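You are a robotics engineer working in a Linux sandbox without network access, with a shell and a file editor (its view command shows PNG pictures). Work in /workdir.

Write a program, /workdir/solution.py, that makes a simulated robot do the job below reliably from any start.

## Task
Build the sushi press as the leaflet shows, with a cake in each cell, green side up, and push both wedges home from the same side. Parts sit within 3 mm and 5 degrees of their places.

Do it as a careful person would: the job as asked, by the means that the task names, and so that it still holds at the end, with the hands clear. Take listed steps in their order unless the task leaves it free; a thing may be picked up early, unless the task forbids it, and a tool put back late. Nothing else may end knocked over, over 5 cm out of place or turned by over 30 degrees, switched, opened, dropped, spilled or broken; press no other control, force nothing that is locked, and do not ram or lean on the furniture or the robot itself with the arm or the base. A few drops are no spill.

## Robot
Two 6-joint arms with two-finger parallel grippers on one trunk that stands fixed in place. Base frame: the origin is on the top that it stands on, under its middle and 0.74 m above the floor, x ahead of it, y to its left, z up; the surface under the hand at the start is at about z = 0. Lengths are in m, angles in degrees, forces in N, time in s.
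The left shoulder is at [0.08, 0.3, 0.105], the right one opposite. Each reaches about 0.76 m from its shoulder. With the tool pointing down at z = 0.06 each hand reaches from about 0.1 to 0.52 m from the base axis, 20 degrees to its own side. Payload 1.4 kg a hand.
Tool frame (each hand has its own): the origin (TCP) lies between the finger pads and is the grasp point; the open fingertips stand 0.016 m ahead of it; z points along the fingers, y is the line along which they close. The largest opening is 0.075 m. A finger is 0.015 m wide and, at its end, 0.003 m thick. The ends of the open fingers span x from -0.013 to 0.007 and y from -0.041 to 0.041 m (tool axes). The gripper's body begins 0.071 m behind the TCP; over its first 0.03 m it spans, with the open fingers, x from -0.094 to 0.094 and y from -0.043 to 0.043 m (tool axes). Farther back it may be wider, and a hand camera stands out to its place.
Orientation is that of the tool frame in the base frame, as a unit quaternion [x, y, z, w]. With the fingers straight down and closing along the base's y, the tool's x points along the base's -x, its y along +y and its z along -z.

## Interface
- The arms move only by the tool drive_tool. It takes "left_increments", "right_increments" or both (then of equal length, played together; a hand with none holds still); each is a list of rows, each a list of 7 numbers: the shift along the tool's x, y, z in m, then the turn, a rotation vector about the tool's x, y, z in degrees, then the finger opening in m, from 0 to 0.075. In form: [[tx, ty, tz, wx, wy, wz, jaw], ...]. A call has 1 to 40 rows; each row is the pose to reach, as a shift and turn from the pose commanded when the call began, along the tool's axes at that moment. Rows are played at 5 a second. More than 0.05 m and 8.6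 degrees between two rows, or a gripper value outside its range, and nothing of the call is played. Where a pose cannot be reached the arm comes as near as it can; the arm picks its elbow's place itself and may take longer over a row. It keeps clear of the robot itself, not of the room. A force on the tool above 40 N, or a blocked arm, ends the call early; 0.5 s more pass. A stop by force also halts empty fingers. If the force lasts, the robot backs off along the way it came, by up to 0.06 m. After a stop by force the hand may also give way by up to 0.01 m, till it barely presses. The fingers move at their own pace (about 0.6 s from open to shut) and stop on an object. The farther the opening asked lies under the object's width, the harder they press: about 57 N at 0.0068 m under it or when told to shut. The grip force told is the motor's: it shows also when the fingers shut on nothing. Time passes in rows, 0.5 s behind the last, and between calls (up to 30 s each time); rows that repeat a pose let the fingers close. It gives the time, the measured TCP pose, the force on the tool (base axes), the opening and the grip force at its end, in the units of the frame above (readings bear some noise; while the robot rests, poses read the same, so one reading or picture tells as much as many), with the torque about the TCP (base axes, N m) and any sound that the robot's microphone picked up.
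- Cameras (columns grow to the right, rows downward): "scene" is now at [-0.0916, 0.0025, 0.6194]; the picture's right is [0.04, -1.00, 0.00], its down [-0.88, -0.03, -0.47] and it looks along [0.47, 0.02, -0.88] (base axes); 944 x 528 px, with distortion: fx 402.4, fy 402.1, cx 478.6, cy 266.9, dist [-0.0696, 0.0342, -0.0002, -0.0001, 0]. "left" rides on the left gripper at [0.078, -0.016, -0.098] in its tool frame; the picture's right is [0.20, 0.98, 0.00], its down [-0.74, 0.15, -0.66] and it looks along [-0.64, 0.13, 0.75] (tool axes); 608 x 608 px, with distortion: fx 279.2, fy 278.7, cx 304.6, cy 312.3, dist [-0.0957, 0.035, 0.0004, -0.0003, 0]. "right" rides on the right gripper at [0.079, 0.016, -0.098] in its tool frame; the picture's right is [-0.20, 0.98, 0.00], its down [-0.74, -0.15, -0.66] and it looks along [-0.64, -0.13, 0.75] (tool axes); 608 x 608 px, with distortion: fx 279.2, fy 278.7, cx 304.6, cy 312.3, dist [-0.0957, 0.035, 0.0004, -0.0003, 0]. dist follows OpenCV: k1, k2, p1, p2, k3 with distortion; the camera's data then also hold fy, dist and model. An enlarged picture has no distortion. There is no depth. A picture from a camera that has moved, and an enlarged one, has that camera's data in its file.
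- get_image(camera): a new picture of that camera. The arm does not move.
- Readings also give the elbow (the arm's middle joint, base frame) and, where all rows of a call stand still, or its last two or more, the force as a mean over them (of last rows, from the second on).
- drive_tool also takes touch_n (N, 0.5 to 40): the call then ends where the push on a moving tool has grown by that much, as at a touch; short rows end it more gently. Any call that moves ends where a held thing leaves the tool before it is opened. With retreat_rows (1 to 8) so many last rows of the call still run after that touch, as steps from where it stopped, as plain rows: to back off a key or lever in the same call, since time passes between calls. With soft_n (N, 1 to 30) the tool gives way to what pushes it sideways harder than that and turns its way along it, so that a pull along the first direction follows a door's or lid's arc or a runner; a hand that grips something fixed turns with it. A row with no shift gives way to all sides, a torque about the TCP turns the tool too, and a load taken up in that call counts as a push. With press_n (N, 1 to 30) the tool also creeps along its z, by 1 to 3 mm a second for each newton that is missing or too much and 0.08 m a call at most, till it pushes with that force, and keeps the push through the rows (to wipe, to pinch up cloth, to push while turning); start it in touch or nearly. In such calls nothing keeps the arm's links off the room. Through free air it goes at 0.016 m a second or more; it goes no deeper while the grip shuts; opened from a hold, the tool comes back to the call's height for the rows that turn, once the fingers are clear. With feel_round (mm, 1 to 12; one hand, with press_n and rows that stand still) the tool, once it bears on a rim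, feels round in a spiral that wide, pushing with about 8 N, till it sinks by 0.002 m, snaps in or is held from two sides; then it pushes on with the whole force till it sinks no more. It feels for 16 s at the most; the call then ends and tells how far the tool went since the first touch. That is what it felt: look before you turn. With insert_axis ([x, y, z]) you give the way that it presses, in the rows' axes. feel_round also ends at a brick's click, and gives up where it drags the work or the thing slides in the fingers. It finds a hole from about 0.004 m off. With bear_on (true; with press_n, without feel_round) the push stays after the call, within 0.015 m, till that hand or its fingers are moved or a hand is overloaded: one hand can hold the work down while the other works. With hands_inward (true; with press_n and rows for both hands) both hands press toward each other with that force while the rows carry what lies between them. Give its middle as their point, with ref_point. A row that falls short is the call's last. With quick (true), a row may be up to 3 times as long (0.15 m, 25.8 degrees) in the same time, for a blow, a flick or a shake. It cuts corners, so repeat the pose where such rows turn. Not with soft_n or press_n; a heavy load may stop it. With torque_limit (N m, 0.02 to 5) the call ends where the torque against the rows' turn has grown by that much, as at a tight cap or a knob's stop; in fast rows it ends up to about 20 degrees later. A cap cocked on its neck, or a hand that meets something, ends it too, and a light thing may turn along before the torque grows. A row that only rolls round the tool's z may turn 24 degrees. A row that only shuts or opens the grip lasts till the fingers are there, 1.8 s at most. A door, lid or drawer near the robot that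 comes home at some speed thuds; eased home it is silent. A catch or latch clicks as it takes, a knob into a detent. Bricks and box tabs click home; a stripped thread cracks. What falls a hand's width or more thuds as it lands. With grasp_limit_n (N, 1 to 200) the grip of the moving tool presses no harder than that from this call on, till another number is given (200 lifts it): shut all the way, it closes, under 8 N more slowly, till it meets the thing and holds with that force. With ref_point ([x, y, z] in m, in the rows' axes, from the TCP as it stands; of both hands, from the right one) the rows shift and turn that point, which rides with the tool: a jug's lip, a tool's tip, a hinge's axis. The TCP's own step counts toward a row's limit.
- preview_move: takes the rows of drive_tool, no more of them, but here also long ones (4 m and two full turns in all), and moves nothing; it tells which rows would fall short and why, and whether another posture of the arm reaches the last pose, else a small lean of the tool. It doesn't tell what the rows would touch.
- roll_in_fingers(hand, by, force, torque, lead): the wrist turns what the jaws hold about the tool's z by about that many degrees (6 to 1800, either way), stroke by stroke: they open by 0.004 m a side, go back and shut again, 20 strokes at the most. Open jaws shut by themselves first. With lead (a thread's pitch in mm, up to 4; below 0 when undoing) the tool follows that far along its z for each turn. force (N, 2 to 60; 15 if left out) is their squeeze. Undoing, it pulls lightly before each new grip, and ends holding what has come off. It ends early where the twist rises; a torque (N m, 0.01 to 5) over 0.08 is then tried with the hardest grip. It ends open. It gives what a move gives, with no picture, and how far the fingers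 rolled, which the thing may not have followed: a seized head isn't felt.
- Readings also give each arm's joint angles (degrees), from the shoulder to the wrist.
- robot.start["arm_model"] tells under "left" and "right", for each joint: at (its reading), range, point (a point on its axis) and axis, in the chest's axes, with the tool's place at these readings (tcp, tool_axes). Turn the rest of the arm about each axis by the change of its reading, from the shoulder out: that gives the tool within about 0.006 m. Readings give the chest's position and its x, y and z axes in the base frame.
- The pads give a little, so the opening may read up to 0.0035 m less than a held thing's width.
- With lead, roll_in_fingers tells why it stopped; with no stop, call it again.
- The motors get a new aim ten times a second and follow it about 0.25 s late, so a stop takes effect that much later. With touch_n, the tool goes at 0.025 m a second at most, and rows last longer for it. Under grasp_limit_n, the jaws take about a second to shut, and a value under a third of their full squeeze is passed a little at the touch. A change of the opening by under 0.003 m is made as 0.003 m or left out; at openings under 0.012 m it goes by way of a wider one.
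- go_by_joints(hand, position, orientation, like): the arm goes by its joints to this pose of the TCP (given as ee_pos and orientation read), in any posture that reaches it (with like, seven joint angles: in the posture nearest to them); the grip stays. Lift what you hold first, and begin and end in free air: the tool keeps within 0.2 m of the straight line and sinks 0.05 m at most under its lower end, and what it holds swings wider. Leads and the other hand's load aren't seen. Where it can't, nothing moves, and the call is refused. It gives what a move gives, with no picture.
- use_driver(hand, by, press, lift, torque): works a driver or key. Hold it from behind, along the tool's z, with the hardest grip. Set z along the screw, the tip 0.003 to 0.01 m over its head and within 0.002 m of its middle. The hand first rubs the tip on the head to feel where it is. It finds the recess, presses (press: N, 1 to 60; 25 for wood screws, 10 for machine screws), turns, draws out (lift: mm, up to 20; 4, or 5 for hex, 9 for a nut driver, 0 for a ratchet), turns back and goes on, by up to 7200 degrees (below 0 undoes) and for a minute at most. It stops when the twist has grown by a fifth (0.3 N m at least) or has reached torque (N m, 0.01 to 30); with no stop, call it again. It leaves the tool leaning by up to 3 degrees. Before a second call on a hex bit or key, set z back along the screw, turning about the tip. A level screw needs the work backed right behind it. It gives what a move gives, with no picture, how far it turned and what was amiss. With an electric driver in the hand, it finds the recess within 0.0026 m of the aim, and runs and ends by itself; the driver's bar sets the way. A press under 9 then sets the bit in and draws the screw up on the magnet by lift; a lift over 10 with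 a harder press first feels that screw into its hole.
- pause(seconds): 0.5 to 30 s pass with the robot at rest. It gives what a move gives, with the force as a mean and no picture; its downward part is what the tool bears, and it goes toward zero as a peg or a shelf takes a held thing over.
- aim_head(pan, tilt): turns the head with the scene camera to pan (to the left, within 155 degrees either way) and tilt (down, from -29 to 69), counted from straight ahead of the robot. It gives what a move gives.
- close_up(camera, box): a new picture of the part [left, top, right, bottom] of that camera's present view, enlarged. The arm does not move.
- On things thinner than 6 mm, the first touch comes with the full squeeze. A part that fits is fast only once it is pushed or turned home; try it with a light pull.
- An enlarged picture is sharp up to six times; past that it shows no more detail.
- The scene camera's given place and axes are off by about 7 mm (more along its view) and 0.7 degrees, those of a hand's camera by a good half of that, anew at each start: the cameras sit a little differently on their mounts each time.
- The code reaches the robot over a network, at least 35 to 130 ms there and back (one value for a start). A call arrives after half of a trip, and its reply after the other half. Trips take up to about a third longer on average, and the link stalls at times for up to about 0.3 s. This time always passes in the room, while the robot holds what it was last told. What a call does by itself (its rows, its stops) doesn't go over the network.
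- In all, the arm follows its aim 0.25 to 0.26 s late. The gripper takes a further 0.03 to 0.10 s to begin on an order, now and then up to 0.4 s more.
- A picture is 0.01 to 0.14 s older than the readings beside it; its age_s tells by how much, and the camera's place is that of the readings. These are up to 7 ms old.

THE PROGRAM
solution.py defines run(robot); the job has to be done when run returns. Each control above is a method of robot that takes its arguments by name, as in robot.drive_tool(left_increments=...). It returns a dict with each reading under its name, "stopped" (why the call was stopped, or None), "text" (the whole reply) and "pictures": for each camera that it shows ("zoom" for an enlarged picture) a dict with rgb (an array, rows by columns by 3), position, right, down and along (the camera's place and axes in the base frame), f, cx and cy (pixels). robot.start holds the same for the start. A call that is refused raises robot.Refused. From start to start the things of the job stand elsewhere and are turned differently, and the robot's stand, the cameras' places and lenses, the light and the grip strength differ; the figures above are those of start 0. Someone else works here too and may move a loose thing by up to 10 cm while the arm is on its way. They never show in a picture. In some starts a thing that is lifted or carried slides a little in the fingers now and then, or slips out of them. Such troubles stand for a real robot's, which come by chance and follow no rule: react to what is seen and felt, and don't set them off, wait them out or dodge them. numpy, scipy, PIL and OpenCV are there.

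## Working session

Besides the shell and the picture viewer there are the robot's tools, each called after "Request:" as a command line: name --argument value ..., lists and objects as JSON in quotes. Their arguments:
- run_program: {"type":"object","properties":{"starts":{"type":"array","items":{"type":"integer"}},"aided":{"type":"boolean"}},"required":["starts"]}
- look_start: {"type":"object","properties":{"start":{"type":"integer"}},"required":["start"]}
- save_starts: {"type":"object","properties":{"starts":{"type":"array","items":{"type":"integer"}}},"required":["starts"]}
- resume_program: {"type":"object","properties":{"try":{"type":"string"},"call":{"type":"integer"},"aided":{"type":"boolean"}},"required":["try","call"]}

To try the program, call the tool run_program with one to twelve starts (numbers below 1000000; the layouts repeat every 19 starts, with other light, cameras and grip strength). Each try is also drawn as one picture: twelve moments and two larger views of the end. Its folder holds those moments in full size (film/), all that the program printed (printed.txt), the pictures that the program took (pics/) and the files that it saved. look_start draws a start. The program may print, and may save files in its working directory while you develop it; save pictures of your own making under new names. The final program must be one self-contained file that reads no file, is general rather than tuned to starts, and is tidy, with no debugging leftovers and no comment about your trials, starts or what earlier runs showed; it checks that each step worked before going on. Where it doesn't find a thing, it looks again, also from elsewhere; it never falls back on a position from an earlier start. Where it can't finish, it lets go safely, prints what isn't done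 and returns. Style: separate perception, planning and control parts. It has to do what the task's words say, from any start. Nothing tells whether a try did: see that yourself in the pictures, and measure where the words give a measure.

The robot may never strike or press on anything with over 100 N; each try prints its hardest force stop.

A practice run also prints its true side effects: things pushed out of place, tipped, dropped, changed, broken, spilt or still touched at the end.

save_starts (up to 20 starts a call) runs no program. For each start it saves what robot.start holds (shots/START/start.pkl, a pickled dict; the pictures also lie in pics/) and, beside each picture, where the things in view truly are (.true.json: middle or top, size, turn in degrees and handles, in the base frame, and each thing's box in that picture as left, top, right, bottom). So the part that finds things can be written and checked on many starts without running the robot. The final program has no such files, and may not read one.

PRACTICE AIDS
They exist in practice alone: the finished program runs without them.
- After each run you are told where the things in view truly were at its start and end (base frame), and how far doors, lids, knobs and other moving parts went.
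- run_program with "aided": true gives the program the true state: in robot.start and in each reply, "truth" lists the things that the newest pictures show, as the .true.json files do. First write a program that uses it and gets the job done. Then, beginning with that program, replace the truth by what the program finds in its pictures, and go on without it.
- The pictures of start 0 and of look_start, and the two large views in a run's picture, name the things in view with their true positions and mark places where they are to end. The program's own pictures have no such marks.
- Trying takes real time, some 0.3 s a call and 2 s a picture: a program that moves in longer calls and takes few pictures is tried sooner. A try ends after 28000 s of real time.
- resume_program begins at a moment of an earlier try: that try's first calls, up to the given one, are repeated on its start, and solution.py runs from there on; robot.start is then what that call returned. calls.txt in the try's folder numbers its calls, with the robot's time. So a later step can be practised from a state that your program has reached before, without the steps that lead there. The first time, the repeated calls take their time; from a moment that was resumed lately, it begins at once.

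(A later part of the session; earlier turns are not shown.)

```bash
cd /workdir && cat src/62_eyes.py src/34_world.py
```

```text
# ======================================================================================
# Perception: taking pictures and keeping the world up to date
# ======================================================================================
SURE, GOOD, FAIR, POOR = 0.7, 0.52, 0.45, 0.35


def box_round(lens, camera, points, margin):
    """The box of a camera's plain picture that holds the points and a margin (m) round them."""
    points = (np.asarray(points)[:, None] + margin * np.vstack([np.eye(3), -np.eye(3)])).reshape(-1, 3)
    local = apply(inverse(camera), points)
    flat = np.clip(local[:, :2] / np.maximum(local[:, 2:], 0.02), -1.4, 1.4)
    square = np.minimum((flat ** 2).sum(1, keepdims=True), 2.0)
    pixels = flat * (1 + lens['dist'][0] * square + lens['dist'][1] * square ** 2) * lens['f'] + (lens['cx'], lens['cy'])
    size = np.array(lens['rgb'].shape[1::-1])
    span = size * np.clip((np.ptp(np.clip(pixels, 0, size), axis=0) / size).max(), 0.22, 1)
    middle = (np.clip(pixels, 0, size).min(0) + np.clip(pixels, 0, size).max(0)) / 2
    corner = np.clip(middle - span / 2, 0, size - span)
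    return [int(v) for v in np.r_[corner, corner + span]]


def carried_over(covariance, source, target):
    """The covariance of one frame's pose as felt in another frame."""
    A = adjoint(inverse(target) @ source)
    return A @ covariance @ A.T


def seat_priors(slot, base, fall):
    """The ways in which a part may lie after it was let go that far out of its slot, the right one first."""
    body, home = slot.body, slot.body.T
    if body.kind == 'wedge':
        tipped = home @ shift(y=-10.75 * MM) @ turn(X, 6 * DEG) @ shift(y=7 * MM)
        return [Prior(body, spread((0.7, slack, 0.25), (tilt, 1, 1.5)), T)
                for T, slack, tilt in ((home, 2.5, 0.4), (tipped, 4, 1.2), (tipped @ shift(y=-10 * MM), 7, 3))]
    twist = min(4.0, 0.15 / body.shape.radius)
    priors = [Prior(body, spread(2 + out / (4 * MM), twist + out / (3 * MM), pose(body.shape.centre)), moved(home, out * base.T[:3, 2]))
              for out in dict.fromkeys((0.0, fall / 2, fall))]
    if body.kind == 'cake':
        tumbles = [turn(axis, angle * DEG) for axis in (X, Y) for angle in (30, -30, 60, -60, 90, -90)] + [OVERTURNED]
        priors += [Prior(body, spread(4, 8, pose(body.shape.centre)), home @ lying('cake', tumble)) for tumble in tumbles]
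    return priors + [Prior(body, priors[0].covariance, T) for T in body.look_alikes()]


def toppled_priors(body, home):
    """The ways in which a long wall may lean or lie after it was pushed over in its groove."""
    middle, edge = pose(body.shape.centre), (FLOOR_TOP - SLAB_TOP) * MM
    over = [shift(y=-s * 5 * MM, z=edge) @ turn(X, s * lean * DEG) @ shift(y=s * 5 * MM, z=-sunk * MM)
            for s in (1, -1) for lean, sunk in ((90, 11), (90, 4), (60, 6), (35, 6), (18, 6))]
    off = [shift(y=-s * out * MM, z=(height - SLAB_TOP) * MM) @ turn(X, s * lean * DEG) @ inverse(middle)
           for s in (1, -1) for lean, out, height in ((130, 38, 18), (120, 43, 15), (150, 33, 21))]
    return [Prior(body, spread((3, 4, 2), (8, 1, 1), middle), home @ T) for T in over + off]


class Eyes:
    """Takes pictures and fits the world and the arms' calibrations to them."""

    def __init__(self, rig, arms, world):
        self.rig, self.arms, self.world = rig, arms, world
        self.lenses, self.whites = rig.robot.start['pictures'], {}
        self.scene = self.scene_prior = None

    def _picture(self, name, camera=None, points=None, margin=0.0):
        lens = self.lenses[name]
        box = [0, 0, *lens['rgb'].shape[1::-1]] if points is None else box_round(lens, camera.T, points, margin)
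        return self.rig.call('close_up', camera=name, box=box)['pictures']['zoom']

    def _classified(self, name, view, whole):
        """Whole pictures tell the colour of the table in this camera, by which materials are told apart."""
        whites = self.whites.setdefault(name, [])
        white = view.table_colour() if whole and len(whites) < 3 else None
        if white is not None:
            whites.append(white)
        view.classify(np.median(whites, axis=0) if whites else np.full(3, np.median(view.coarse)))
        return view

    def aim_head(self, pan):
        self.rig.call('aim_head', pan=float(pan), tilt=58.0)
        self.scene = None

    def scene_view(self, points=None, margin=0.0):
        picture = self._picture('scene', self.scene, points, margin)
        if self.scene is None:
            self.scene = Node(told_pose(picture))
            self.scene_prior = Prior(self.scene, spread((5, 5, 8), 0.6))
        screens = [node for arm in self.arms.values() for node in arm.nodes()]
        return self._classified('scene', View(picture, self.scene, screens, 4 * MM), points is None)

    def hand_view(self, arm, points=None, margin=0.0):
        picture = self._picture(arm.side, arm.camera, points, margin)
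        arm.update(told_pose(picture) @ inverse(arm.calibration.told_mount))
        screens = arm.nodes()
        for node in screens[len(LINKS):]:
            node.ride_on(arm.camera)
        view = View(picture, arm.camera, screens[:2] + screens[len(LINKS):-1], (1.2 if arm.calibrated else 4) * MM, True)
        return self._classified(arm.side, view, points is None)

    def _learn(self, arm, covariance):
        arm.calibration.learn(arm.q, arm.camera.T, covariance)

    def _expect(self, arm):
        mean, covariance = arm.calibration.expected_camera(arm.q)
        return Prior(arm.camera, covariance, mean)

    # ---------------------------------------------------------------- the scene camera
    def find_base(self):
        """Finds the base in the whole scene picture."""
        view = self.scene_view()
        zone = self.world.zone() if self.world.home is not None else ((0.1, 0.6), (-0.45, 0.45))
        seated = self.world.press()[1:] if self.world.of_kind('base') else []
        found = search({'base': 1}, [view], [], zone, 0.25 if seated else 0.4)
        if not found:
            return None
        T = max((found[0].T @ flip for flip in symmetries('base')), key=lambda T: T[0, 1])
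        if self.world.home is None:
            self.world.bodies.append(found[0])
            self.world.home = T[:3, 3] * (1, 1, 0)
        self.world.base.T = T
        return view

    def _follow_press(self, views=None):
        """Fits the press to the scene camera's views near its place; gives the agreement, or None if it is hidden."""
        base = self.world.base
        views = views or [self.scene_view(base.corners(), 10 * MM)]
        before, pairs = base.T, [(view, body) for view in views for body in self.world.press()]
        share, number, _ = locate(pairs, self.world.bodies, Prior(base, base.level_spread((2, 2, 0.01), (0.01, 0.01, 1))), 2)
        if share < POOR or number < 150 or np.abs(apply(before, base.shape.corners) - base.corners()).max() < 1.5 * MM:
            base.T = before
        return share if number >= 150 else None

    def check_press(self, views=None):
        """Follows the press in the scene camera, and searches for it if it shows poorly; True if it has been moved."""
        base = self.world.base
        before, share = base.T, self._follow_press(views)
        if share is not None and share < GOOD:
            near = base.T
            rival = self.find_base() and self._follow_press(views)
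            if not rival or rival < max(share + 0.05, FAIR):
                base.T = near
                if share < POOR:
                    raise Trouble('the press is not to be seen')
        return np.abs(apply(before, base.shape.corners) - base.corners()).max() > 4 * MM

    def toppled_walls(self, views=None):
        """The slots whose long wall no longer shows in its groove. Once the cross walls are all in, none can fall."""
        world, slots = self.world, []
        for slot in world.slots:
            if slot.kind == 'long wall' and slot.body and world.next_slot('divider'):
                views, body = views or [self.scene_view(world.base.corners(), 10 * MM)], slot.body
                share, number, _ = locate([(view, body) for view in views], world.bodies, Prior(body, spread(0.7, 0.5)), 3)
                world.seat(slot, body)
                if share < POOR and number > 120:
                    slots.append(slot)
        return slots

    def _find_toppled(self, views):
        """Looks for a missing long wall in the press or leaning on it, where it doesn't stand out by its colour."""
        world = self.world
        for slot in world.slots:
            if slot.kind == 'long wall' and slot.visit and not slot.body and world.missing([slot.kind]):
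                body, fits = Body(slot.kind, np.eye(4)), []
                for prior in toppled_priors(body, slot.poses(world.base)[0]):
                    body.T = prior.mean
                    share = locate([(view, body) for view in views], world.bodies + [body], prior, 4)[0]
                    fits.append((share - times_refuted(body, world.refuted) / 10, len(fits), body.T))
                share, _, body.T = max(fits)
                if share > GOOD:
                    world.bodies.append(body)

    def survey(self, wide=None):
        """Looks the whole table over with the scene camera: forgets what has moved and searches for what is missing."""
        world, first = self.world, wide is not None
        (near, far), (right, left) = world.zone() * (1, 0.97) + ((0.06, 0), (0.04, 0))
        x, y = (near + far) / 2 - 0.04, world.home[1]
        views = [self.scene_view([(a, b, 0) for a in xs for b in ys], 10 * MM)
                 for xs in ((near, x), (x, far)) for ys in ((right + 0.08, y), (y, left - 0.08))]
        views.append(wide or self.scene_view())
        if first:
            self._level_scene(views)
        else:
            self.check_press(views)
        for slot in self.toppled_walls(views):
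            print(f'The {slot.name} has fallen over.')
            for other in world.slots:
                if other is slot or (other.body and other.kind in CROSS_WALLS):
                    world.unseat(other)
        for body in world.loose() + ([] if first else world.of_kind(*BOARDS)):
            traces = trace_all([(view, body) for view in views], world.bodies, 5)
            share, number = agreement(traces, 2.5)
            if share < 0.45 or number < 25:
                world.bodies.remove(body)
        self._find_toppled(views)
        for kinds in SEARCH_ROUNDS[1:]:
            self._search(kinds, views, 0.4 if kinds == BOARDS else 0.47)
            if first and kinds == BOARDS:
                self._level_scene(views)
                self._find_leaflet(views)
        if first:
            self._level_scene(views)
        return views[-1]

    def _search(self, kinds, views, least):
        """Searches for the missing things of some kinds; again after a find, which may have drawn attention from others."""
        world, found = self.world, True
        while found and world.missing(kinds):
            total = sum(world.missing(kinds).values())
            wanted = dict.fromkeys(kinds, total) if kinds == CROSS_WALLS else world.missing(kinds)
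            found = search(wanted, views, world.bodies, world.zone() + ((0, 0), (0.03, -0.03)), least, world.refuted)[:total]
            world.bodies += found
            if kinds == CROSS_WALLS:
                self._gauge(found, views)

    def _gauge(self, walls, views, weight=1.0):
        """End walls and dividers differ only in thickness, so each is fitted as both."""
        for wall in walls:
            others = [body for body in self.world.bodies if body is not wall]
            thick, thin = (rate(Body(kind, wall.T), views, others, self.world.ground(), 0.0) for kind in CROSS_WALLS)
            wall.thickness += weight * (thick.agreement - thin.agreement)
        self.world.sort_cross_walls()

    def _level_scene(self, views):
        """Corrects the scene camera's pose so that the things found lie flat on the table."""
        world, things = self.world, [body for body in self.world.bodies if body.kind != 'leaflet']
        for reach in (6, 4):
            priors = [(world.ground() if body.kind in RESTS else Ground([])).resting_prior(body, 20, 5) for body in things]
            refine([(view, body) for view in views for body in things], world.bodies, priors + [self.scene_prior], reach)
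        for body in world.of_kind('base', *BOARDS):
            body.T = Ground([]).resting_prior(body, 1, 1).mean

    def _find_leaflet(self, views):
        """The leaflet stands behind the press; where it isn't made out, the arms keep further off."""
        leaflet = Body('leaflet', pose(self.world.home + (0.16, 0, 0)))
        prior = Prior(leaflet, spread((18, 18, 1), (0.3, 1, 4)))
        if locate([(view, leaflet) for view in views], self.world.bodies + [leaflet], prior, 5)[0] < GOOD:
            leaflet.T = moved(prior.mean, -0.02 * X)
        self.world.bodies.append(leaflet)

    # ---------------------------------------------------------------- the hands' cameras
    def fit_press(self, arm, views, without=None):
        """Finds where the hand's camera is against the press; False if the press doesn't show as it should."""
        pairs = [(view, body) for view in views for body in self.world.press() if body is not without]
        before, prior = arm.camera.T, self._expect(arm)
        wider = Prior(arm.camera, prior.covariance + carried_over(spread((1.5, 1.5, 0.5), 0.3), self.world.base.T, before), prior.mean)
        share, number, _ = locate(pairs, self.world.bodies, wider, 3 if arm.calibrated else 8)
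        if share < (POOR if arm.calibrated else FAIR) or number < 100:
            arm.camera.T = before
            return False
        self._learn(arm, refine(pairs, self.world.bodies, [prior], 4)[1][arm.camera])
        return True

    def fit_pushed_press(self, arm, view):
        """The same for a press that the hand may have shifted or tilted, from which the arm must not learn."""
        prior, play = self._expect(arm), spread((1.5, 4, 0.5), (1.2, 0.2, 1.2))
        prior = Prior(arm.camera, prior.covariance + carried_over(play, self.world.base.T, arm.camera.T), arm.camera.T)
        return locate([(view, body) for body in self.world.press()], self.world.bodies, prior, 5)[0] > POOR

    def _likeliest(self, view, priors, handicap, enough):
        """Fits a body from each prior, unless the first agrees well enough; gives the best one's agreement and number.

        Rice is full of edges, so a cake is judged by its green and its grains as well.
        """
        body, fits = priors[0].node, []
        for prior in priors:
            body.T = prior.mean
            share, number, _ = locate([(view, body)], self.world.bodies, prior, 4)
            share *= number / (number + 5)
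            green, grain = (view.green_match(self.world.bodies), view.grain_match(body)) if body.kind == 'cake' else (0.0, 0.0)
            fits.append((share + green + grain - handicap * bool(fits) - 0.002 * prior.cost(), share, len(fits), body.T))
            if grain > 0.45 or (fits[0][1] > enough and body.kind != 'cake'):
                break
        _, share, which, body.T = max(fits, key=lambda fit: fit[0])
        return share, which

    def fit_held(self, arm, view, first=False):
        """Finds how the held part sits in the fingers: as it was taken, or slid between the pads. False if it doesn't show.

        The first look also tells where the pads are, which a hard part then keeps to.
        """
        body, taken = arm.held, arm.camera.T @ arm.held_at
        pads, off = inverse(taken) @ arm.tool() @ PAD, 1.0 if first or body.kind == 'cake' else 0.4
        guesses = [(0, (0.7, 1.2 * off, 0.7), (off, 1, off)), (0, (6, 1.5 * off, 6), (1.5 * off, 10, 1.5 * off))]
        if body.kind == 'cake':
            body.shape = squashed_cake(int(np.abs(pads[:3, 1]).argmax()), min(1.0, round(arm.width() / arm.held_width, 2)))
            guesses += [(tip, (4, 1.5, 4), (1.5, 10, 1.5)) for tip in (25, -25, 50, -50)]
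        priors = [Prior(body, spread(shifts, turns, pads), taken @ pads @ turn(Y, tip * DEG) @ inverse(pads))
                  for tip, shifts, turns in guesses]
        share, slid = self._likeliest(view, priors, 0.08, SURE - 0.05)
        seen = share > (FAIR if slid else POOR)
        if not seen:
            body.T = taken
        elif body.kind == 'cake' and (not slid or view.grain_match(body) > 0.3):
            arm.held_at, body.grain = body.local, view.grain_of(body)
        elif (first or slid) and share > GOOD:
            arm.held_at = body.local
        return seen

    def fit_bar_ends(self, bar):
        """Shifts the bar along itself to where the scene camera shows its ends. The hand's camera sees little but its sides."""
        before, view, bodies = bar.T, self.scene_view(bar.corners(), 30 * MM), self.world.bodies
        locate([(view, bar)], bodies, Prior(bar, spread((0.3, 3, 3), 1.2)), 2)
        bar.T = before @ end_shift(bar, [view], bodies, 100 * MM)
        share, number, _ = locate([(view, bar)], bodies, Prior(bar, spread((5, 2, 2), 1)), 4)
        bar.T = before @ shift(x=(inverse(before) @ bar.T)[0, 3] * (share > GOOD and number > 60))

    def learn_from_grip(self, arm, grip):
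        """The part's faces lie against the pads, which shows where the camera is on the hand."""
        mount = inverse(arm.held.T @ grip.square) @ arm.camera.T
        arm.calibration.learn_mount(mount, spread((50, 0.5, 50), (1, 30, 1), inverse(mount) @ PAD))
        arm.calibration.pin(arm.q, arm.camera.T)

    def fit_loose(self, arm, body):
        """Finds a loose part near where it should be, from close by; False if it isn't there."""
        world, view = self.world, self.hand_view(arm, body.corners(), 22 * MM)
        camera_prior, fits = self._expect(arm), []
        if body.kind == 'bar':
            self.fit_bar_ends(body)
        elif body.kind in CROSS_WALLS:
            self._gauge([body], [view], 2.0)
        for T in [body.T] + body.look_alikes():
            body.T = T
            prior = world.ground().resting_prior(body, 2, 2)
            play = carried_over(camera_prior.covariance, arm.camera.T, T) + spread(1.5, min(4.0, 0.1 / body.shape.radius))
            share, number, _ = locate([(view, body)], world.bodies, Prior(body, prior.covariance + play), 5)
            fits.append((support(share, number) * (0.95 if fits else 1), share, number, prior, body.T))
        _, share, number, prior, body.T = max(fits, key=lambda fit: fit[0])
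        if share < SURE - 0.1 * (body.kind != 'wedge'):
            rival = self._search_near(body, [view], 40 * MM)
            if rival and rival.agreement > share + 0.03:
                body.T = rival.T
                return True
        if share < GOOD or number < 40:
            return False
        before = arm.camera.T, body.T
        covariances = refine([(view, body)], world.bodies, [camera_prior, prior], 4)[1]
        if camera_prior.cost() + prior.cost() < 25:
            self._learn(arm, covariances[arm.camera])
        else:
            arm.camera.T, body.T = before
        return True

    def _search_near(self, body, views, reach):
        others = [b for b in self.world.bodies if b is not body]
        found = search({body.kind: 1}, views, others, body.middle()[:2, None] + (-reach, reach))
        return found[0] if found else None

    def find_again(self, arm, body):
        """Searches the hand's whole picture for a part that has gone from its place; forgets it if it isn't there."""
        found = self._search_near(body, [self.hand_view(arm)], 0.14)
        if found:
            body.T = found.T
        else:
            self.world.forget(body)

    def fit_seated(self, arm, slot, fall):
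        """Finds a part that was let go that far out of its slot; False if it doesn't show near there."""
        body, base = slot.body, self.world.base
        view = self.hand_view(arm, body.corners(), 30 * MM)
        self.fit_press(arm, [view], without=body)
        home = body.T
        if body.kind == 'bar':
            self.fit_bar_ends(body)
        handicap, enough = 0.12 if body.kind == 'cake' else 0.04, 1.0 if body.kind == 'wedge' else SURE
        share, _ = self._likeliest(view, seat_priors(slot, base, fall), handicap, enough)
        others = [other for other in self.world.bodies if other is not body]
        seen = share > (GOOD + 0.05 if body.kind == 'bar' else FAIR)
        seen &= body.kind != 'cake' or view.green_match(self.world.bodies) > view.green_match(others)
        if not seen:
            body.T = home
        return seen

    def search_missing(self, arm):
        """Searches the hand's whole picture for whatever is missing; gives the view."""
        view = self.hand_view(arm)
        for kinds in SEARCH_ROUNDS[2:]:
            self._search(kinds, [view], 0.5)
        return view


# ======================================================================================
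# Perception: what is known of the table
# ======================================================================================
# How far a part in its place may show from it: along, across and above (mm), and turned (degrees).
PLAY = {'long wall': ((2, 2, 1.3), 4), 'end wall': ((2, 2, 2), 4), 'divider': ((2, 2, 2), 4), 'cake': ((7, 7, 9), 9),
        'lid': ((2.5, 2.5, 3), 4), 'bar': ((3, 3, 3), 4), 'wedge': ((1.5, 0.8, 1.5), 3.8)}
# The wedges go 1.75 mm deeper than the leaflet draws them, so that their heavy heads cannot tip them over the bar's edge.
WEDGE_Y = -6 + 1.75


class Slot:
    """A part's place in the base's frame, as the leaflet shows it.

    Counted in mm from there along `way`, the part is well outside at `clear` and meets its neighbours at `entry`.
    Where the fingers have no room, it may be let go short of its place by one of `drops`.
    """

    def __init__(self, name, kind, position, across, clear, entry, drops=(0,), way=Z):
        self.name, self.kind, self.way, self.body, self.visit, self.moves = name, kind, way, None, None, 0
        self.local = pose(np.array(position) * MM) @ turn(Z, 90 * DEG * across)
        self.clear, self.entry, self.drops = clear * MM, entry * MM, np.array(drops) * MM

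    def poses(self, base, out=0.0):
        """The equivalent poses of the part, that far out of its place."""
        return [base.T @ moved(self.local, out * self.way) @ flip for flip in symmetries(self.kind)]

    def pose_for(self, base, body):
        return min(self.poses(base), key=lambda T: distance(T, body.T)[1])

    def offset(self, base, body):
        """How the body lies against its place: the shift of its middle in the base's frame, and its turn."""
        T = self.pose_for(base, body)
        return (body.middle() - apply(T, body.shape.centre)) @ base.T[:3, :3], distance(T, body.T)[1]

    def top(self, base):
        """The middle of the part's uppermost face, were it in its place."""
        shape = SHAPES[self.kind]
        return apply(self.poses(base)[0], shape.corners[shape.corners[:, 2] > shape.high[2] - 1 * MM].mean(0))

    def is_near(self, base, point, reach):
        return np.linalg.norm(apply(self.poses(base)[0], SHAPES[self.kind].centre) - point) < reach

    def holds(self, base, body, plays=PLAY):
        """Whether the body shows in its place, within the play that the press leaves it."""
        offset, angle = self.offset(base, body)
        offset[2] = max(offset[2], offset[2] / 2)
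        shifts, degrees = plays[self.kind]
        return body.kind == self.kind and (np.abs(offset) < np.multiply(shifts, MM)).all() and angle < degrees * DEG

    def has_taken(self, base, body):
        """The same, but a wedge need only be in its post."""
        return self.holds(base, body, {**PLAY, 'wedge': ((4, 30, 8), 25)})


def leaflet_slots():
    sides = (('left', -1), ('right', 1))
    return ([Slot(f'{name} long wall', 'long wall', (0, s * GROOVE_Y, SLAB_TOP), False, 18, 6)
             for name, s in (('far', 1), ('near', -1))]
            + [Slot(f'{name} {kind}', kind, (s * x, 0, FLOOR_TOP), True, 46, 19.4, (0, 4, 8, 12))
               for kind, x in (('end wall', END_WALL_X), ('divider', DIVIDER_X)) for name, s in sides]
            + [Slot(f'{name} cake', 'cake', (s * CELL_PITCH, 0, FLOOR_TOP), False, 46, 38, (25, 28, 31))
               for name, s in (('middle', 0),) + sides]
            + [Slot('lid', 'lid', (0, 0, 58), False, 17, 8), Slot('bar', 'bar', (0, 0, 96), False, 54, 46)]
            + [Slot(f'{name} wedge', 'wedge', (s * POST_X, WEDGE_Y, 109.8), False, 46, 34, (3.5,), unit((0, -1, 0.06)))
               for name, s in sides])


FLOOR = Shape([block(both(2000), both(2000), (-500, 0))])
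# Round the press's own part of the table nothing is looked at: the arms keep off the wall and high above the sides.
WORK_ZONE = np.array([(-0.40, 0.34), (-0.62, 0.62)])
SURROUNDINGS = Shape([block((370, 900), both(1500), (0, 900))]
                     + [block(xs, (s * 625, s * 1500), (0, top)) for s in (-1, 1) for xs, top in (((-900, 400), 110), ((20, 400), 300))])


class World:
    """The things found so far. Parts in the press ride on its base, and a held part rides on the hand's camera."""

    def __init__(self):
        self.bodies, self.refuted, self.slots, self.home, self.lost_at = [], [], leaflet_slots(), None, None

    def of_kind(self, *kinds):
        return [body for body in self.bodies if body.kind in kinds]

    @property
    def base(self):
        return self.of_kind('base')[0]

    def press(self):
        return [self.base] + [slot.body for slot in self.slots if slot.body]

    def loose(self):
        return [body for body in self.bodies if body.kind in RESTS and body.carrier is None]

    def missing(self, kinds):
        return {kind: COUNTS[kind] - len(self.of_kind(kind)) for kind in kinds if len(self.of_kind(kind)) < COUNTS[kind]}

    def forget(self, body):
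        self.bodies.remove(body)
        self.refuted.append(body)
        self.lost_at = body.middle()

    def sort_cross_walls(self):
        """Names the loose cross walls by their thickness, so that there are not too many of either kind."""
        walls = sorted((body for body in self.loose() if body.kind in CROSS_WALLS), key=lambda body: -body.thickness)
        thick, thin = (COUNTS[kind] - sum(body not in walls for body in self.of_kind(kind)) for kind in CROSS_WALLS)
        ends = np.clip(sum(body.thickness > 0 for body in walls), len(walls) - thin, thick)
        for rank, body in enumerate(walls):
            body.kind = CROSS_WALLS[int(rank >= ends)]
            body.shape = SHAPES[body.kind]

    def on_press(self, body):
        """Whether a loose part lies on the press or in it."""
        points = apply(inverse(self.base.T) @ body.T, body.shape.face_points)
        return ((np.abs(points[:, :2]) < self.base.shape.high[:2]).all(1) & (points[:, 2] > SLAB_TOP * MM)).mean() > 0.3

    def zone(self):
        return WORK_ZONE + self.home[:2, None]

    def ground(self, without=None):
        return Ground(b for b in self.of_kind(*BOARDS) + self.press() if b is not without)

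    def unfinished(self):
        return [slot for slot in self.slots if not (slot.body and slot.holds(self.base, slot.body))]

    def next_slot(self, kind=None):
        """The first empty slot, or the first for that kind of part."""
        return next((slot for slot in self.slots if not slot.body and kind in (None, slot.kind)), None)

    def seat(self, slot, body):
        body.ride_on(self.base)
        body.T, slot.body = slot.pose_for(self.base, body), body

    def unseat(self, slot):
        slot.body.ride_on(None)
        slot.body = None

    def obstacles(self, without=None):
        nodes = [Node(np.eye(4), FLOOR), Node(np.eye(4), ROBOT_STAND)]
        if self.home is not None:
            nodes.append(Node(pose(self.home), SURROUNDINGS))
        for board in self.of_kind('mould board'):
            nodes.append(Node(max((board.T @ turn(Z, k * 90 * DEG) for k in range(4)), key=lambda T: T[0, 0]), RACKS))
        return nodes + [Node(body.T, LEAFLET_STAND) if body.kind == 'leaflet' else body
                        for body in self.bodies if body is not without]
```

```bash
cd /workdir && cat src/54_routes.py src/52_grips.py
```

```text
# ======================================================================================
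# Planning: the route of a part into its slot
# ======================================================================================
PARKED = {side: np.array([115 * s, 5, 5, 75, 0, 0]) * DEG for side, s in zip(SIDES, (1, -1))}
TIGHTEST, LOWEST, STEEPEST, FIRST_LIFT, RELAY_PRICE = 0.8 * MM, 1.3 * MM, 62 * DEG, 15 * MM, 4.0
TAKING_CLEARANCES = (1.3, 2.5, 4, 6, 9, 13)
CAMERA_CORNERS = MM * np.array([(x, y, z) for x, z in ((103, -81), (122, -104)) for y in (-40, 40)])
HAND_CORNERS = np.vstack([FINGERS[1].corners, FINGERS[-1].corners, PALM.corners, CAMERA_CORNERS])


def arm_nodes(calibration, q, jaw):
    links = calibration.links(q)
    return [Node(links[k], shape) for k, shape in LINKS.items()] + hand_nodes(links[-1], jaw, calibration.mount())


def tightness(gap):
    return 3 * max(0.0, 1 - gap / (6 * MM)) ** 2 if gap >= TIGHTEST else math.inf


def hand_bottom(T):
    return (T[..., 2, :3] @ HAND_CORNERS.T).min(-1) + T[..., 2, 3]


def strain(calibration, poses, *shifts):
    """A price for tool poses, and the same shifted, by their lean and how near they bring the joints to their ends."""
    lean = np.arccos(np.clip(-poses[:, 2, 2], -1, 1))
    price, upright = np.full(len(poses), np.inf), lean < STEEPEST
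    margin = np.min([joint_margin(calibration.rough_joints(pose(offset) @ poses[upright]))
                     for offset in (np.zeros(3),) + shifts], axis=0)
    price[upright] = np.where(margin > 2.5 * DEG, np.maximum(10 * DEG - margin, 0) / (4 * DEG), np.inf)
    return price + (lean / (50 * DEG)) ** 2


def finite_order(prices):
    order = np.argsort(prices, kind='stable')
    return order[np.isfinite(prices[order])]


class Visit:
    """A stop of a hand at a part: the part's pose, the jaws' opening, and the shift that takes the open hand clear."""

    def __init__(self, side, grip, part, jaw, away, cost):
        self.side, self.grip, self.part, self.jaw, self.away, self.cost = side, grip, part, jaw, away, cost
        self.T, self.drop = part @ grip.T, None


class Router:
    """Chooses the arm and the grip that bring one part into a slot, if need be by way of a rest on the table."""

    def __init__(self, world, calibrations, body, slot):
        self.world, self.calibrations, self.body, self.slot = world, calibrations, body, slot
        self.grips, self.grip_poses = grips_of(body.kind)
        self.grip_costs = np.array([grip.cost for grip in self.grips])
        for T in body.failed_grips:
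            self.grip_costs += 3 * np.exp(-np.linalg.norm((self.grip_poses - T) @ PAD[:, 3], axis=1) / (12 * MM))
        self.spaces = {side: Space(world.obstacles(without=body) + arm_nodes(calibrations[other], PARKED[other], WIDEST))
                       for side, other in (SIDES, SIDES[::-1])}
        self.way = world.base.T[:3, :3] @ slot.way
        self.seat_strains = {side: np.min([strain(calibrations[side], T @ self.grip_poses, (slot.clear - slot.drops[0]) * self.way)
                                           for T in slot.poses(world.base, slot.drops[0])], axis=0) for side in SIDES}
        self.seats, self.onwards = {}, {}

    def visit(self, side, grip, part, clearances, taking=False):
        """The best way for the open hand to and from a part; None if there is none. To take it, the hand must keep clear of it."""
        calibration, T, options = self.calibrations[side], part @ grip.T, []
        q = calibration.rough_joints(T)
        for clearance in clearances:
            jaw = min(grip.width + 2 * clearance * MM, WIDEST)
            own = grip.own_gap(jaw, calibration.mount())
            if own < (TIGHTEST if taking else -1 * MM):
                continue
            mover = Mover(calibration, self.spaces[side], jaw)
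            gap = mover.gap(q)
            if gap < TIGHTEST:
                break
            price = (1.0 if taking else 0.4) * tightness(max(own, TIGHTEST)) + max(TIGHTEST - own, 0) / MM
            options.append((price + tightness(gap) - 0.01 * clearance, price, gap, mover))
            if own > 8 * MM:
                break
        if not options:
            return None
        _, price, gap, mover = min(options, key=lambda option: option[0])
        height = max(apply(part, self.body.shape.corners)[:, 2].max() - hand_bottom(T) + 12 * MM, 25 * MM)
        best = None
        for away in (height * Z, min(height / -T[2, 2], 70 * MM) * -T[:3, 2]):
            least = min([gap] + [mover.gap(calibration.rough_joints(moved(T, share * away))) for share in (1, 0.6, 0.3)])
            if price + tightness(least) < (best.cost - 0.2 if best else math.inf):
                best = Visit(side, grip, part, mover.jaw, away, price + tightness(least))
            if least > gap - 0.5 * MM:
                break
        return best

    def take(self, side, grip, part):
        return self.visit(side, grip, part, TAKING_CLEARANCES, taking=True)

    def seat(self, side, grip, like=None):
        """The best way to let the part go in its slot, priced with the arm's strain; None if there is none.

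        With `like`, only the way round that this pose has is thought of.
        """
        if (side, grip) not in self.seats:
            calibration, slot, best = self.calibrations[side], self.slot, None
            shut = Mover(calibration, self.spaces[side], grip.width)
            for drop in slot.drops:
                for part in slot.poses(self.world.base, drop):
                    if like is not None and distance(part, like)[1] > 45 * DEG:
                        continue
                    T, out = part @ grip.T, (slot.clear - drop) * self.way
                    price = strain(calibration, T[None], out)[0] + (drop - slot.drops[0]) / (5 * MM)
                    visit = price < (best.cost if best else math.inf) and self.visit(side, grip, part, (1.8, 3, 5))
                    if visit:
                        coming = min(shut.gap(calibration.rough_joints(moved(T, share * out))) for share in (1, 0.5))
                        visit.cost, visit.drop = visit.cost + price + tightness(coming + 1 * MM), drop
                        best = visit if visit.cost < (best.cost if best else math.inf) else best
            self.seats[side, grip] = best
        return self.seats[side, grip]

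    def take_strains(self, side, part):
        poses = part @ self.grip_poses
        above = hand_bottom(poses) > apply(part, self.body.shape.corners)[:, 2].min()
        return np.where(above, strain(self.calibrations[side], poses, FIRST_LIFT * Z) + self.grip_costs, np.inf)

    def direct(self, part, patience=60):
        """The price and the first visit of the best route with no rest between."""
        rough = np.array([self.take_strains(side, part) for side in SIDES])
        total = rough + [self.seat_strains[side] for side in SIDES]
        best, chosen = math.inf, None
        for k, i in zip(*np.unravel_index(finite_order(total.ravel()), total.shape)):
            if total[k, i] > best - 0.5 or patience < 0:
                break
            patience -= 1 if chosen else 0.1
            take = self.take(SIDES[k], self.grips[i], part)
            seat = take and total[k, i] + take.cost < best and self.seat(SIDES[k], self.grips[i])
            if seat and rough[k, i] + take.cost + seat.cost < best:
                best, chosen = rough[k, i] + take.cost + seat.cost, take
        return best, chosen

    def _room(self, points):
        """How far points are from everything on the table."""
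        cell, corner = 5 * MM, self.world.zone()[:, 0]
        free = np.zeros(np.ceil(np.ptp(self.world.zone(), axis=1) / cell).astype(int), np.uint8)
        free[1:-1, 1:-1] = 1
        feet = [Node(pose(foot), LINKS[0]) for foot in ARM_FOOT.values()]
        for node in self.world.obstacles(without=self.body)[1:] + feet:
            for solid in node.shape.solids:
                outline = np.round((apply(node.T, solid.corners)[:, :2] - corner) / cell).astype(np.int32)
                cv2.fillConvexPoly(free, cv2.convexHull(np.ascontiguousarray(outline[:, ::-1])), 0)
        cells = np.clip(np.round((points[..., :2] - corner) / cell).astype(int), 0, np.array(free.shape) - 1)
        return cv2.distanceTransform(free, cv2.DIST_L2, 3)[cells[..., 0], cells[..., 1]] * cell

    def relays(self):
        """Poses in which the part could rest on the bare table, their prices, and a guess at the price from there on."""
        shape, (low, high) = self.body.shape, self.world.zone()[1]
        spots = [(x, y, 0) for x in np.arange(0.09, 0.5, 0.035) for y in np.arange(low + 0.12, high - 0.1, 0.05)]
        places = np.array([pose(spot) @ turn(Z, yaw) for spot in spots for yaw in np.arange(0, 360, 30) * DEG])
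        poses, prices, onwards = [], [], []
        for rest, turns in RESTS[self.body.kind]:
            T = lying(self.body.kind, rest)
            size = np.ptp(apply(T, shape.corners), axis=0)
            outline = apply(T, shape.face_points[:60]) @ np.swapaxes(places[:, :3, :3], 1, 2) + places[:, None, :3, 3]
            room = self._room(outline).min(1)
            here, room = places[room > 18 * MM] @ T, room[room > 18 * MM]
            onward = self._onward_guess(T, here)
            remote = np.linalg.norm(here[:, :2, 3] - (0.19, self.world.home[1] / 2), axis=1)
            stranded = 16 + 10 * turns + 15 * remote
            for flip in symmetries(self.body.kind):
                poses.append(here @ flip)
                prices.append(RELAY_PRICE + 0.25 * size[2] / size[:2].min() + 2 * np.maximum(1 - room / (45 * MM), 0) + 3 * remote)
                onwards.append(np.minimum(onward, stranded))
        poses, prices = np.concatenate(poses), np.concatenate(prices)
        for T in self.body.rested:
            alike = np.abs((poses[:, :3, :3] * T[:3, :3]).sum(1)).min(1) > math.cos(40 * DEG)
            prices = prices + 8 * (alike & (np.linalg.norm(poses[:, :3, 3] - T[:3, 3], axis=1) < 0.08))
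        return poses, prices, np.concatenate(onwards)

    def _onward_guess(self, rest, parts):
        """For parts that all lie as `rest` does: the price of the direct route, were nothing in the way of taking them."""
        held, guess = rest @ self.grip_poses, np.full(len(parts), np.inf)
        usable = (hand_bottom(held) > LOWEST) & (-held[:, 2, 2] > math.cos(STEEPEST))
        for side in SIDES:
            served = set()
            for i in finite_order(np.where(usable, self.grip_costs + self.seat_strains[side], np.inf))[:150]:
                grip = self.grips[i]
                if grip.attitude not in served and self.seat(side, grip):
                    served.add(grip.attitude)
                    price = grip.cost + self.seat(side, grip).cost
                    guess = np.minimum(guess, price + strain(self.calibrations[side], parts @ grip.T, 30 * MM * Z))
        return guess

    def relay_guesses(self, side, grip):
        poses, prices, onwards = self.relays
        usable = np.nonzero(poses[:, 2, :3] @ grip.T[:3, 2] < -math.cos(STEEPEST))[0]
        tools, guesses = poses[usable] @ grip.T, np.full(len(poses), np.inf)
        guesses[usable] = np.where(hand_bottom(tools) > LOWEST, strain(self.calibrations[side], tools, 30 * MM * Z), np.inf)
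        return guesses + prices + onwards

    def relay(self, side, grip, patience=8):
        """The price from here on and the visit that sets the held part down best."""
        poses, _, onwards = self.relays
        guesses, best, chosen = self.relay_guesses(side, grip), math.inf, None
        for j in finite_order(guesses):
            if guesses[j] > best - 1.5 or patience < 0:
                break
            patience -= 1 if chosen else 0.2
            put = self.visit(side, grip, poses[j], (1.8, 3, 5, 8))
            if put:
                if j not in self.onwards:
                    self.onwards[j] = min(self.direct(poses[j], 10)[0], onwards[j] + 5)
                price = guesses[j] - onwards[j] + put.cost + self.onwards[j]
                if price < best:
                    best, chosen = price, put
        return best, chosen

    def lay_aside(self, side, grip):
        """For a part that sits too askew in the fingers to be set down level: a visit that lowers it to the table as it is."""
        poses, prices, _ = self.relays
        for spot in poses[finite_order(prices)[::40][:60], :3, 3]:
            tool = frame(spot, -Z, unit(np.cross(-Z, ARM_FOOT[side] - spot)))
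            part = tool @ inverse(grip.T)
            part = moved(part, -min(apply(part, self.body.shape.corners)[:, 2].min(), hand_bottom(tool) - 4 * MM) * Z)
            roomy = self.spaces[side].gap([(moved(part, 12 * MM * Z), PART_CLOUDS[self.body.kind])]) > 10 * MM
            visit = roomy and self.visit(side, grip, part, (3, 5, 8))
            if visit:
                return visit
        return None

    def _relay_floors(self):
        """For each grip, the least that setting the part down and going on from there could cost."""
        poses, prices, onwards = self.relays
        floors = np.full(len(self.grips), np.inf)
        _, examples, attitudes = np.unique(poses[:, 2].round(4), return_index=True, return_inverse=True, axis=0)
        for attitude, example in enumerate(examples):
            tools = poses[example] @ self.grip_poses
            usable = (hand_bottom(tools) > LOWEST) & (-tools[:, 2, 2] > math.cos(STEEPEST))
            floors[usable] = np.minimum(floors[usable], (prices + onwards)[attitudes == attitude].min())
        return floors

    def by_relay(self):
        """The price and the first visit of the best route that has a rest between."""
        options, best, chosen, floors = [], math.inf, None, self._relay_floors()
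        for side in SIDES:
            rough, served = self.take_strains(side, self.body.T), {}
            for i in finite_order(rough + floors)[:600]:
                grip = self.grips[i]
                known = served.get(grip.attitude, (math.inf,))[0]
                take = rough[i] + floors[i] < known - 0.5 and self.take(side, grip, self.body.T)
                if take and rough[i] + floors[i] + take.cost < known:
                    served[grip.attitude] = rough[i] + floors[i] + take.cost, rough[i] + take.cost, take
            options += [(price + self.relay_guesses(side, take.grip).min(initial=math.inf), price, take)
                        for _, price, take in served.values()]
        for guess, price, take in sorted(options, key=lambda option: option[0])[:5]:
            if guess < best - 1.5:
                total = price + self.relay(take.side, take.grip)[0]
                best, chosen = (total, take) if total < best else (best, chosen)
        return best, chosen

    def improvise(self):
        """For a part that no listed grip takes well: varies the grips, skewing them too, till one has room."""
        rng, part, ranked = np.random.default_rng(0), self.body.T, []
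        upright = [grip for grip in self.grips if (part @ grip.T)[2, 2] < -0.45]
        for scale, count in ((1.7, 1500), (1, 250), (0.7, 200), (0.5, 200), (0.3, 150), (0.2, 150)):
            parents = [(side, grip) for _, side, grip in ranked[:12]] or list(itertools.product(SIDES, upright))
            for i in rng.integers(len(parents), size=count):
                side, grip = parents[i][0], parents[i][1].varied(rng, scale)
                ranked.append((self._shortfall(side, grip), side, grip))
            ranked.sort(key=lambda entry: entry[0])
        takes = [(price, self.take(side, grip, part)) for price, side, grip in ranked[:30] if price < math.inf]
        return min(((price + take.cost, take) for price, take in takes if take), key=lambda t: t[0], default=(0, None))[1]

    def _shortfall(self, side, grip):
        """The price of taking the part with a grip, which goes on rising where the hand would collide."""
        calibration, T = self.calibrations[side], self.body.T @ grip.T
        price = grip.cost + strain(calibration, T[None], 2 * FIRST_LIFT * Z)[0]
        for clearance in TAKING_CLEARANCES if price < math.inf else ():
            jaw = min(grip.width + 2 * clearance * MM, WIDEST)
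            if grip.own_gap(jaw, calibration.mount()) > 2 * MM:
                gap = Mover(calibration, self.spaces[side], jaw).gap(calibration.rough_joints(T))
                return price + 2 * tightness(max(gap, TIGHTEST)) + max(TIGHTEST - gap, 0) / (0.4 * MM)
        return math.inf

    def guess(self):
        """A quick guess at the price of the route."""
        return min([3 * RELAY_PRICE] + [(self.take_strains(side, self.body.T) + self.seat_strains[side]).min() for side in SIDES])

    def next_visit(self, side, grip):
        """Where the held part goes: into the slot or, if that is too hard with this grip, onto the table."""
        seat = self.seat(side, grip)
        if seat and seat.cost < 2.5 * RELAY_PRICE:
            return seat
        price, put = self.relay(side, grip)
        return seat if seat and seat.cost < price else put or self.lay_aside(side, grip)


def choose_part(world, calibrations, slot):
    """The router of the loose part that is best for the slot, and the visit that takes it; None if none can be taken."""
    bodies = [body for body in world.loose() if body.kind == slot.kind]
    bodies = [body for body in bodies if world.on_press(body)] or bodies
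    slots = [slot] + [s for s in world.slots if s.kind == slot.kind and s is not slot and not s.body]
    routers = [[Router(world, calibrations, body, s) for s in slots] for body in bodies]
    guesses = [[router.guess() for router in row] for row in routers]
    order = sorted(itertools.permutations(range(len(bodies))), key=lambda p: sum(guesses[i][k] for k, i in enumerate(p)))
    for router in dict.fromkeys(routers[p[0]][0] for p in order if p):
        price, visit = router.direct(router.body.T)
        if price > 2.5 * RELAY_PRICE:
            price, visit = min((price, visit), router.by_relay(), key=lambda route: route[0])
        if visit is None or visit.cost > 3.5:
            rival = router.improvise()
            visit = rival if rival and (visit is None or rival.cost < visit.cost - 1) else visit
        if visit:
            return router, visit
    return None


def wedge_squeeze(world, calibrations, slot, further=0.0):
    """The visit in which one finger bears on the back of a post while the other pushes the wedge to its depth, or further.

    The opening then sets the depth, which the arm alone could not do as finely. The hand stands a little
    short, so that the finger behind the post is sure to touch it.
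    """
    base, visits = world.base.T, []
    home, away, space = base @ slot.local, 30 * MM * Z, Space(world.obstacles(without=slot.body))
    for lean, price in ((12, 0), (9, 1), (16, 1)):
        along, closing = apply(turn(X, lean * DEG), np.array([-Z, Y]))
        tip = np.array([slot.local[0, 3], POST_HALF[1] * MM, POST_SHOULDER * MM]) + 8 * MM * along
        jaw = (tip[1] - slot.local[1, 3] - SHAPES['wedge'].low[1] - further) / closing[1]
        pads = tip - (jaw / 2 + 1.3 * MM) * closing - 8 * MM * along
        for side, sign, sway in itertools.product(SIDES, (1, -1), (0, 15, -15, 30, -30)):
            T = base @ frame(pads, along, sign * closing) @ shift(z=4 * MM) @ turn(Y, sway * DEG) @ shift(z=-4 * MM) @ OFF_PAD
            cost = price + abs(sway) / 10 + strain(calibrations[side], T[None], away)[0]
            if cost < math.inf:
                cost += tightness(Mover(calibrations[side], space, WIDEST).gap(calibrations[side].rough_joints(T)))
            visits.append(Visit(side, Grip('wedge', inverse(home) @ T, jaw), home, WIDEST, away, cost))
    return min(visits, key=lambda visit: visit.cost)

# ======================================================================================
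# Planning: ways to hold each kind of part
# ======================================================================================
WIDEST = 75 * MM
PAD = pose((1.5 * MM, 0, 8 * MM))
OFF_PAD = inverse(PAD)
PAD_SPACING = 2.0
PAD_POINTS = MM * np.array([(x, 0, z) for z in np.arange(-9, 16, PAD_SPACING)
                            for x in np.arange(6, -18 + 0.875 * max(z, 0), -PAD_SPACING)])


def cross_wall_pinches(thickness):
    return [(1, thickness, 0, [(x, 0, 30) for x in (0, -8, 8, -16, 16, -46, 46)] + [(x, 0, 7) for x in (0, -14, 14)]),
            (2, 38, 0.5, [(x, 0, 19) for x in (0, -17, 17, -44, 44)]),
            (0, 54.8, 2, [(0, 0, 6)])]


# Pairs of opposite faces: their axis, their distance, a price for using them, and points midway between them (mm).
TAPERED = [(2, 11.5, 1.5, [(0, 12, 5.75)]), (2, 10.7, 1.5, [(0, 20, 5.35)])]
PINCHES = {'long wall': [(1, 10, 0, [(x, 0, z) for x in (0, -56, 56) for z in (36, 8)]),
                         (2, 44, 1, [(x, 0, 22) for x in (0, -56, 56)]),
                         (0, 48.8, 1, [(x, 0, 38) for x in (0, -56, 56)]),
                         (0, 11.4, 1, [(x, 0, 38) for x in (-97.3, 97.3)])],
           'end wall': cross_wall_pinches(10),
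           'divider': cross_wall_pinches(6),
           'cake': [(1, 50, 0, [(x, 0, z) for x in (0, -13, 13) for z in (23, 8)]),
                    (0, 45, 0, [(0, y, z) for y in (0, -15, 15) for z in (23, 8)]),
                    (2, 29.8, 1, [(0, 0, 14.9), (0, -15, 14.9), (0, 15, 14.9), (-18, 0, 14.9), (18, 0, 14.9)])],
           'lid': [(1, 15.8, 0, [(x, 0, 35) for x in (0, -25, 25, -50, 50)]),
                   (1, 29.6, 0.5, [(x, 0, 25) for x in (0, -40, 40, -72, 72)]),
                   (1, 54.4, 1, [(x, 0, 9) for x in (0, -56, 56)]),
                   (2, 38, 1, [(x, 0, 19) for x in (0, -50, 50)]),
                   (0, 48.8, 1, [(0, y, 8) for y in (-20, 20)])],
           'bar': [(1, 30, 0, [(x, 0, 8) for x in (0, -20, 20, -40, 40, -65, 65, -90, 90)]),
                   (2, 14, 1, [(x, y, 7) for x in (0, -50, 50) for y in (-8, 8)])],
           'wedge': [(0, 13.8, 0, [(0, y, z) for y in (-19, -24) for z in (11, 15)]),
                     (2, 19.9, 0, [(0, -19, 9.95)]),
                     (0, 8, 1, [(0, 4, 7), (0, 18, 6)]),
                     (1, 60, 1, [(0, 0, 5)])] + TAPERED}


class Grip:
    """The tool's pose in a part's frame, and the part's width between the pads."""

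    def __init__(self, kind, T, width):
        self.kind, self.T, self.width, self.gaps = kind, T, width, {}

    def own_gap(self, jaw, mount):
        """The gap between the opened hand and the part itself."""
        if jaw not in self.gaps:
            self.gaps[jaw] = PART_SPACES[self.kind].gap(hand_clouds(self.T, jaw, mount))
        return self.gaps[jaw]


class Pinch(Grip):
    """A planned grip on a pair of faces, with a price for how poorly it holds.

    A cake, which bears only a light squeeze, asks for more of the pads and for a grip nearer its middle.
    The hand may come askew (lean and twist, about its x and z); the part then turns as the pads close, into `square`.
    """

    def __init__(self, kind, faces, square, askew=(0.0, 0.0)):
        axis, width, price = faces[:3]
        super().__init__(kind, square @ PAD @ turn(X, askew[0]) @ turn(Z, askew[1]) @ OFF_PAD if any(askew) else square, width * MM)
        self.faces, self.square, self.askew = faces, square, np.array(askew)
        self.flush = not any(askew) and faces not in TAPERED
        self.attitude = tuple(np.round(square[:3, 1:3].ravel(), 2))
        shape, points = SHAPES[kind], apply(self.T, PAD_POINTS)
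        closing = self.T[:3, 1] / self.T[axis, 1]
        points = points + np.outer(square[axis, 3] - points[:, axis], closing)
        inset = (width / 2 - 1.2) * MM * closing
        held = points[(shape.material_at(points + inset) >= 0) & (shape.material_at(points - inset) >= 0)]
        area, self.cost = len(held) * PAD_SPACING ** 2, math.inf
        if area >= 24 and np.abs(askew).max() < 38 * DEG:
            lever = np.linalg.norm(held.mean(0) - shape.face_points.mean(0))
            good_area, good_lever = (300, 11 * MM) if kind == 'cake' else (110, 45 * MM)
            self.cost = (price + max(good_area / area, 0.5) + (lever / good_lever) ** 2
                         + (askew[0] / (20 * DEG)) ** 2 + (askew[1] * shape.radius / (15 * MM)) ** 2)

    def varied(self, rng, scale):
        x, z, spin, lean, twist = rng.normal(size=5) * scale * (5 * MM, 2 * MM, 7 * DEG, 10 * DEG, 12 * DEG)
        return Pinch(self.kind, self.faces, self.square @ PAD @ shift(x, 0, z) @ turn(Y, spin) @ OFF_PAD, self.askew + (lean, twist))


@functools.cache
def grips_of(kind):
    """The square grips of a kind of part in which the pads cover enough of it, and their poses as one array."""
    grips = []
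    for faces in PINCHES[kind]:
        y, u, v = np.roll(np.eye(3), -faces[0], 0)
        for anchor, angle, depth in itertools.product(faces[3], np.arange(0, 360, 15) * DEG, (-8, -5, -2, 1, 4)):
            z = math.cos(angle) * u + math.sin(angle) * v
            grips += [Pinch(kind, faces, frame((np.array(anchor) + depth * z) * MM, z, closing) @ OFF_PAD) for closing in (y, -y)]
    grips = [grip for grip in grips if grip.cost < math.inf]
    return grips, np.array([grip.T for grip in grips])


PART_SPACES = {kind: Space([Node(np.eye(4), SHAPES[kind])]) for kind in PINCHES}
PART_CLOUDS = {kind: Cloud(skin(SHAPES[kind].solids, 6 * MM)) for kind in PINCHES}
```

```bash
cd /workdir && for r in runs/03[4-9]_* runs/04*_* runs/050*; do [ -f $r/printed.txt ] && grep -H -v "JUDGE\|The press is built" $r/printed.txt; done 2>/dev/null | sed 's/printed.txt//' | awk -F: '{ $1=""; print }' | sed 's/left \|right \|far \|near \|middle //g' | cut -c1-110 | sort | uniq -c | sort -rn | head -40; ls runs | tail -30 | tr '\n' ' '
```

```text
     21  wedge  no wedge can be taken.
     19  wedge  no free way for the arm.
     18  The end wall  the press is not to be seen.
     17  wedge  a wedge is not to be found.
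     16  cake  no free way for the arm.
     15  lid  no place for the lid as it is held.
     14  cake  no place for the cake as it is held.
     12  cake  the fingers met something on their way to the cake.
      9  The wedge stuck short of its place.
      9  The end wall does not sit in its place.
      7  end wall  the fingers did not close on the end wall as they should.
      7  The end wall stuck short of its place.
      6  cake  the fingers did not close on the cake as they should.
      6  Clearing the hand  no free way for the arm.
      5  bar  the press is not to be seen.
      4  The wedge does not sit in its place.
      4  The long wall stuck short of its place.
      4  The long wall does not sit in its place.
      4  The bar stuck short of its place.
      3  The cake stuck short of its place.
      3  Not in place  wedge, wedge.
      2  solution.py 953  RuntimeWarning  divide by zero encountered in divide
      2  The long wall has fallen over.
      2  Not in place  end wall, end wall, divider, divider, cake, cake, cake, lid, bar, wedge, wedge.
      2  Not in place  cake, lid, bar, wedge, wedge.
      2    values = cv2.remap(layers, u / w, np.clip(v / w, 0, height - 1) + np.float32(materials * height), cv2.INTER
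      1  wedge  the press is not to be seen.
      1  wedge  the fingers did not close on the wedge as they should.
      1  long wall  the press is not to be seen.
      1  long wall  the press has been moved.
      1  long wall  the long wall did not come up with the fingers.
      1  long wall  the fingers met something on their way to the long wall.
      1  long wall  no long wall can be taken.
      1  lid  the lid has slipped from the fingers.
      1  end wall  the fingers met something on their way to the end wall.
      1  end wall  the end wall has slipped from the fingers.
      1  end wall  a pose is beyond the reach of the arm.
      1  end wall  a long wall does not show in its groove.
      1  divider  the fingers met something on their way to the divider.
      1  cake  the cake did not come up with the fingers.
039_start17 040_start17 041_start17 042_start17 043_start17 044_start17 045_start19 045_start22 045_start23 045_start24 045_start25 045_start26 045_start27 045_start28 045_start29 045_start36 046_start19 047_start29 048_start20 048_start21 048_start30 048_start31 048_start32 048_start33 048_start34 048_start35 048_start37 048_start38 049_start37 050_start37 
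```

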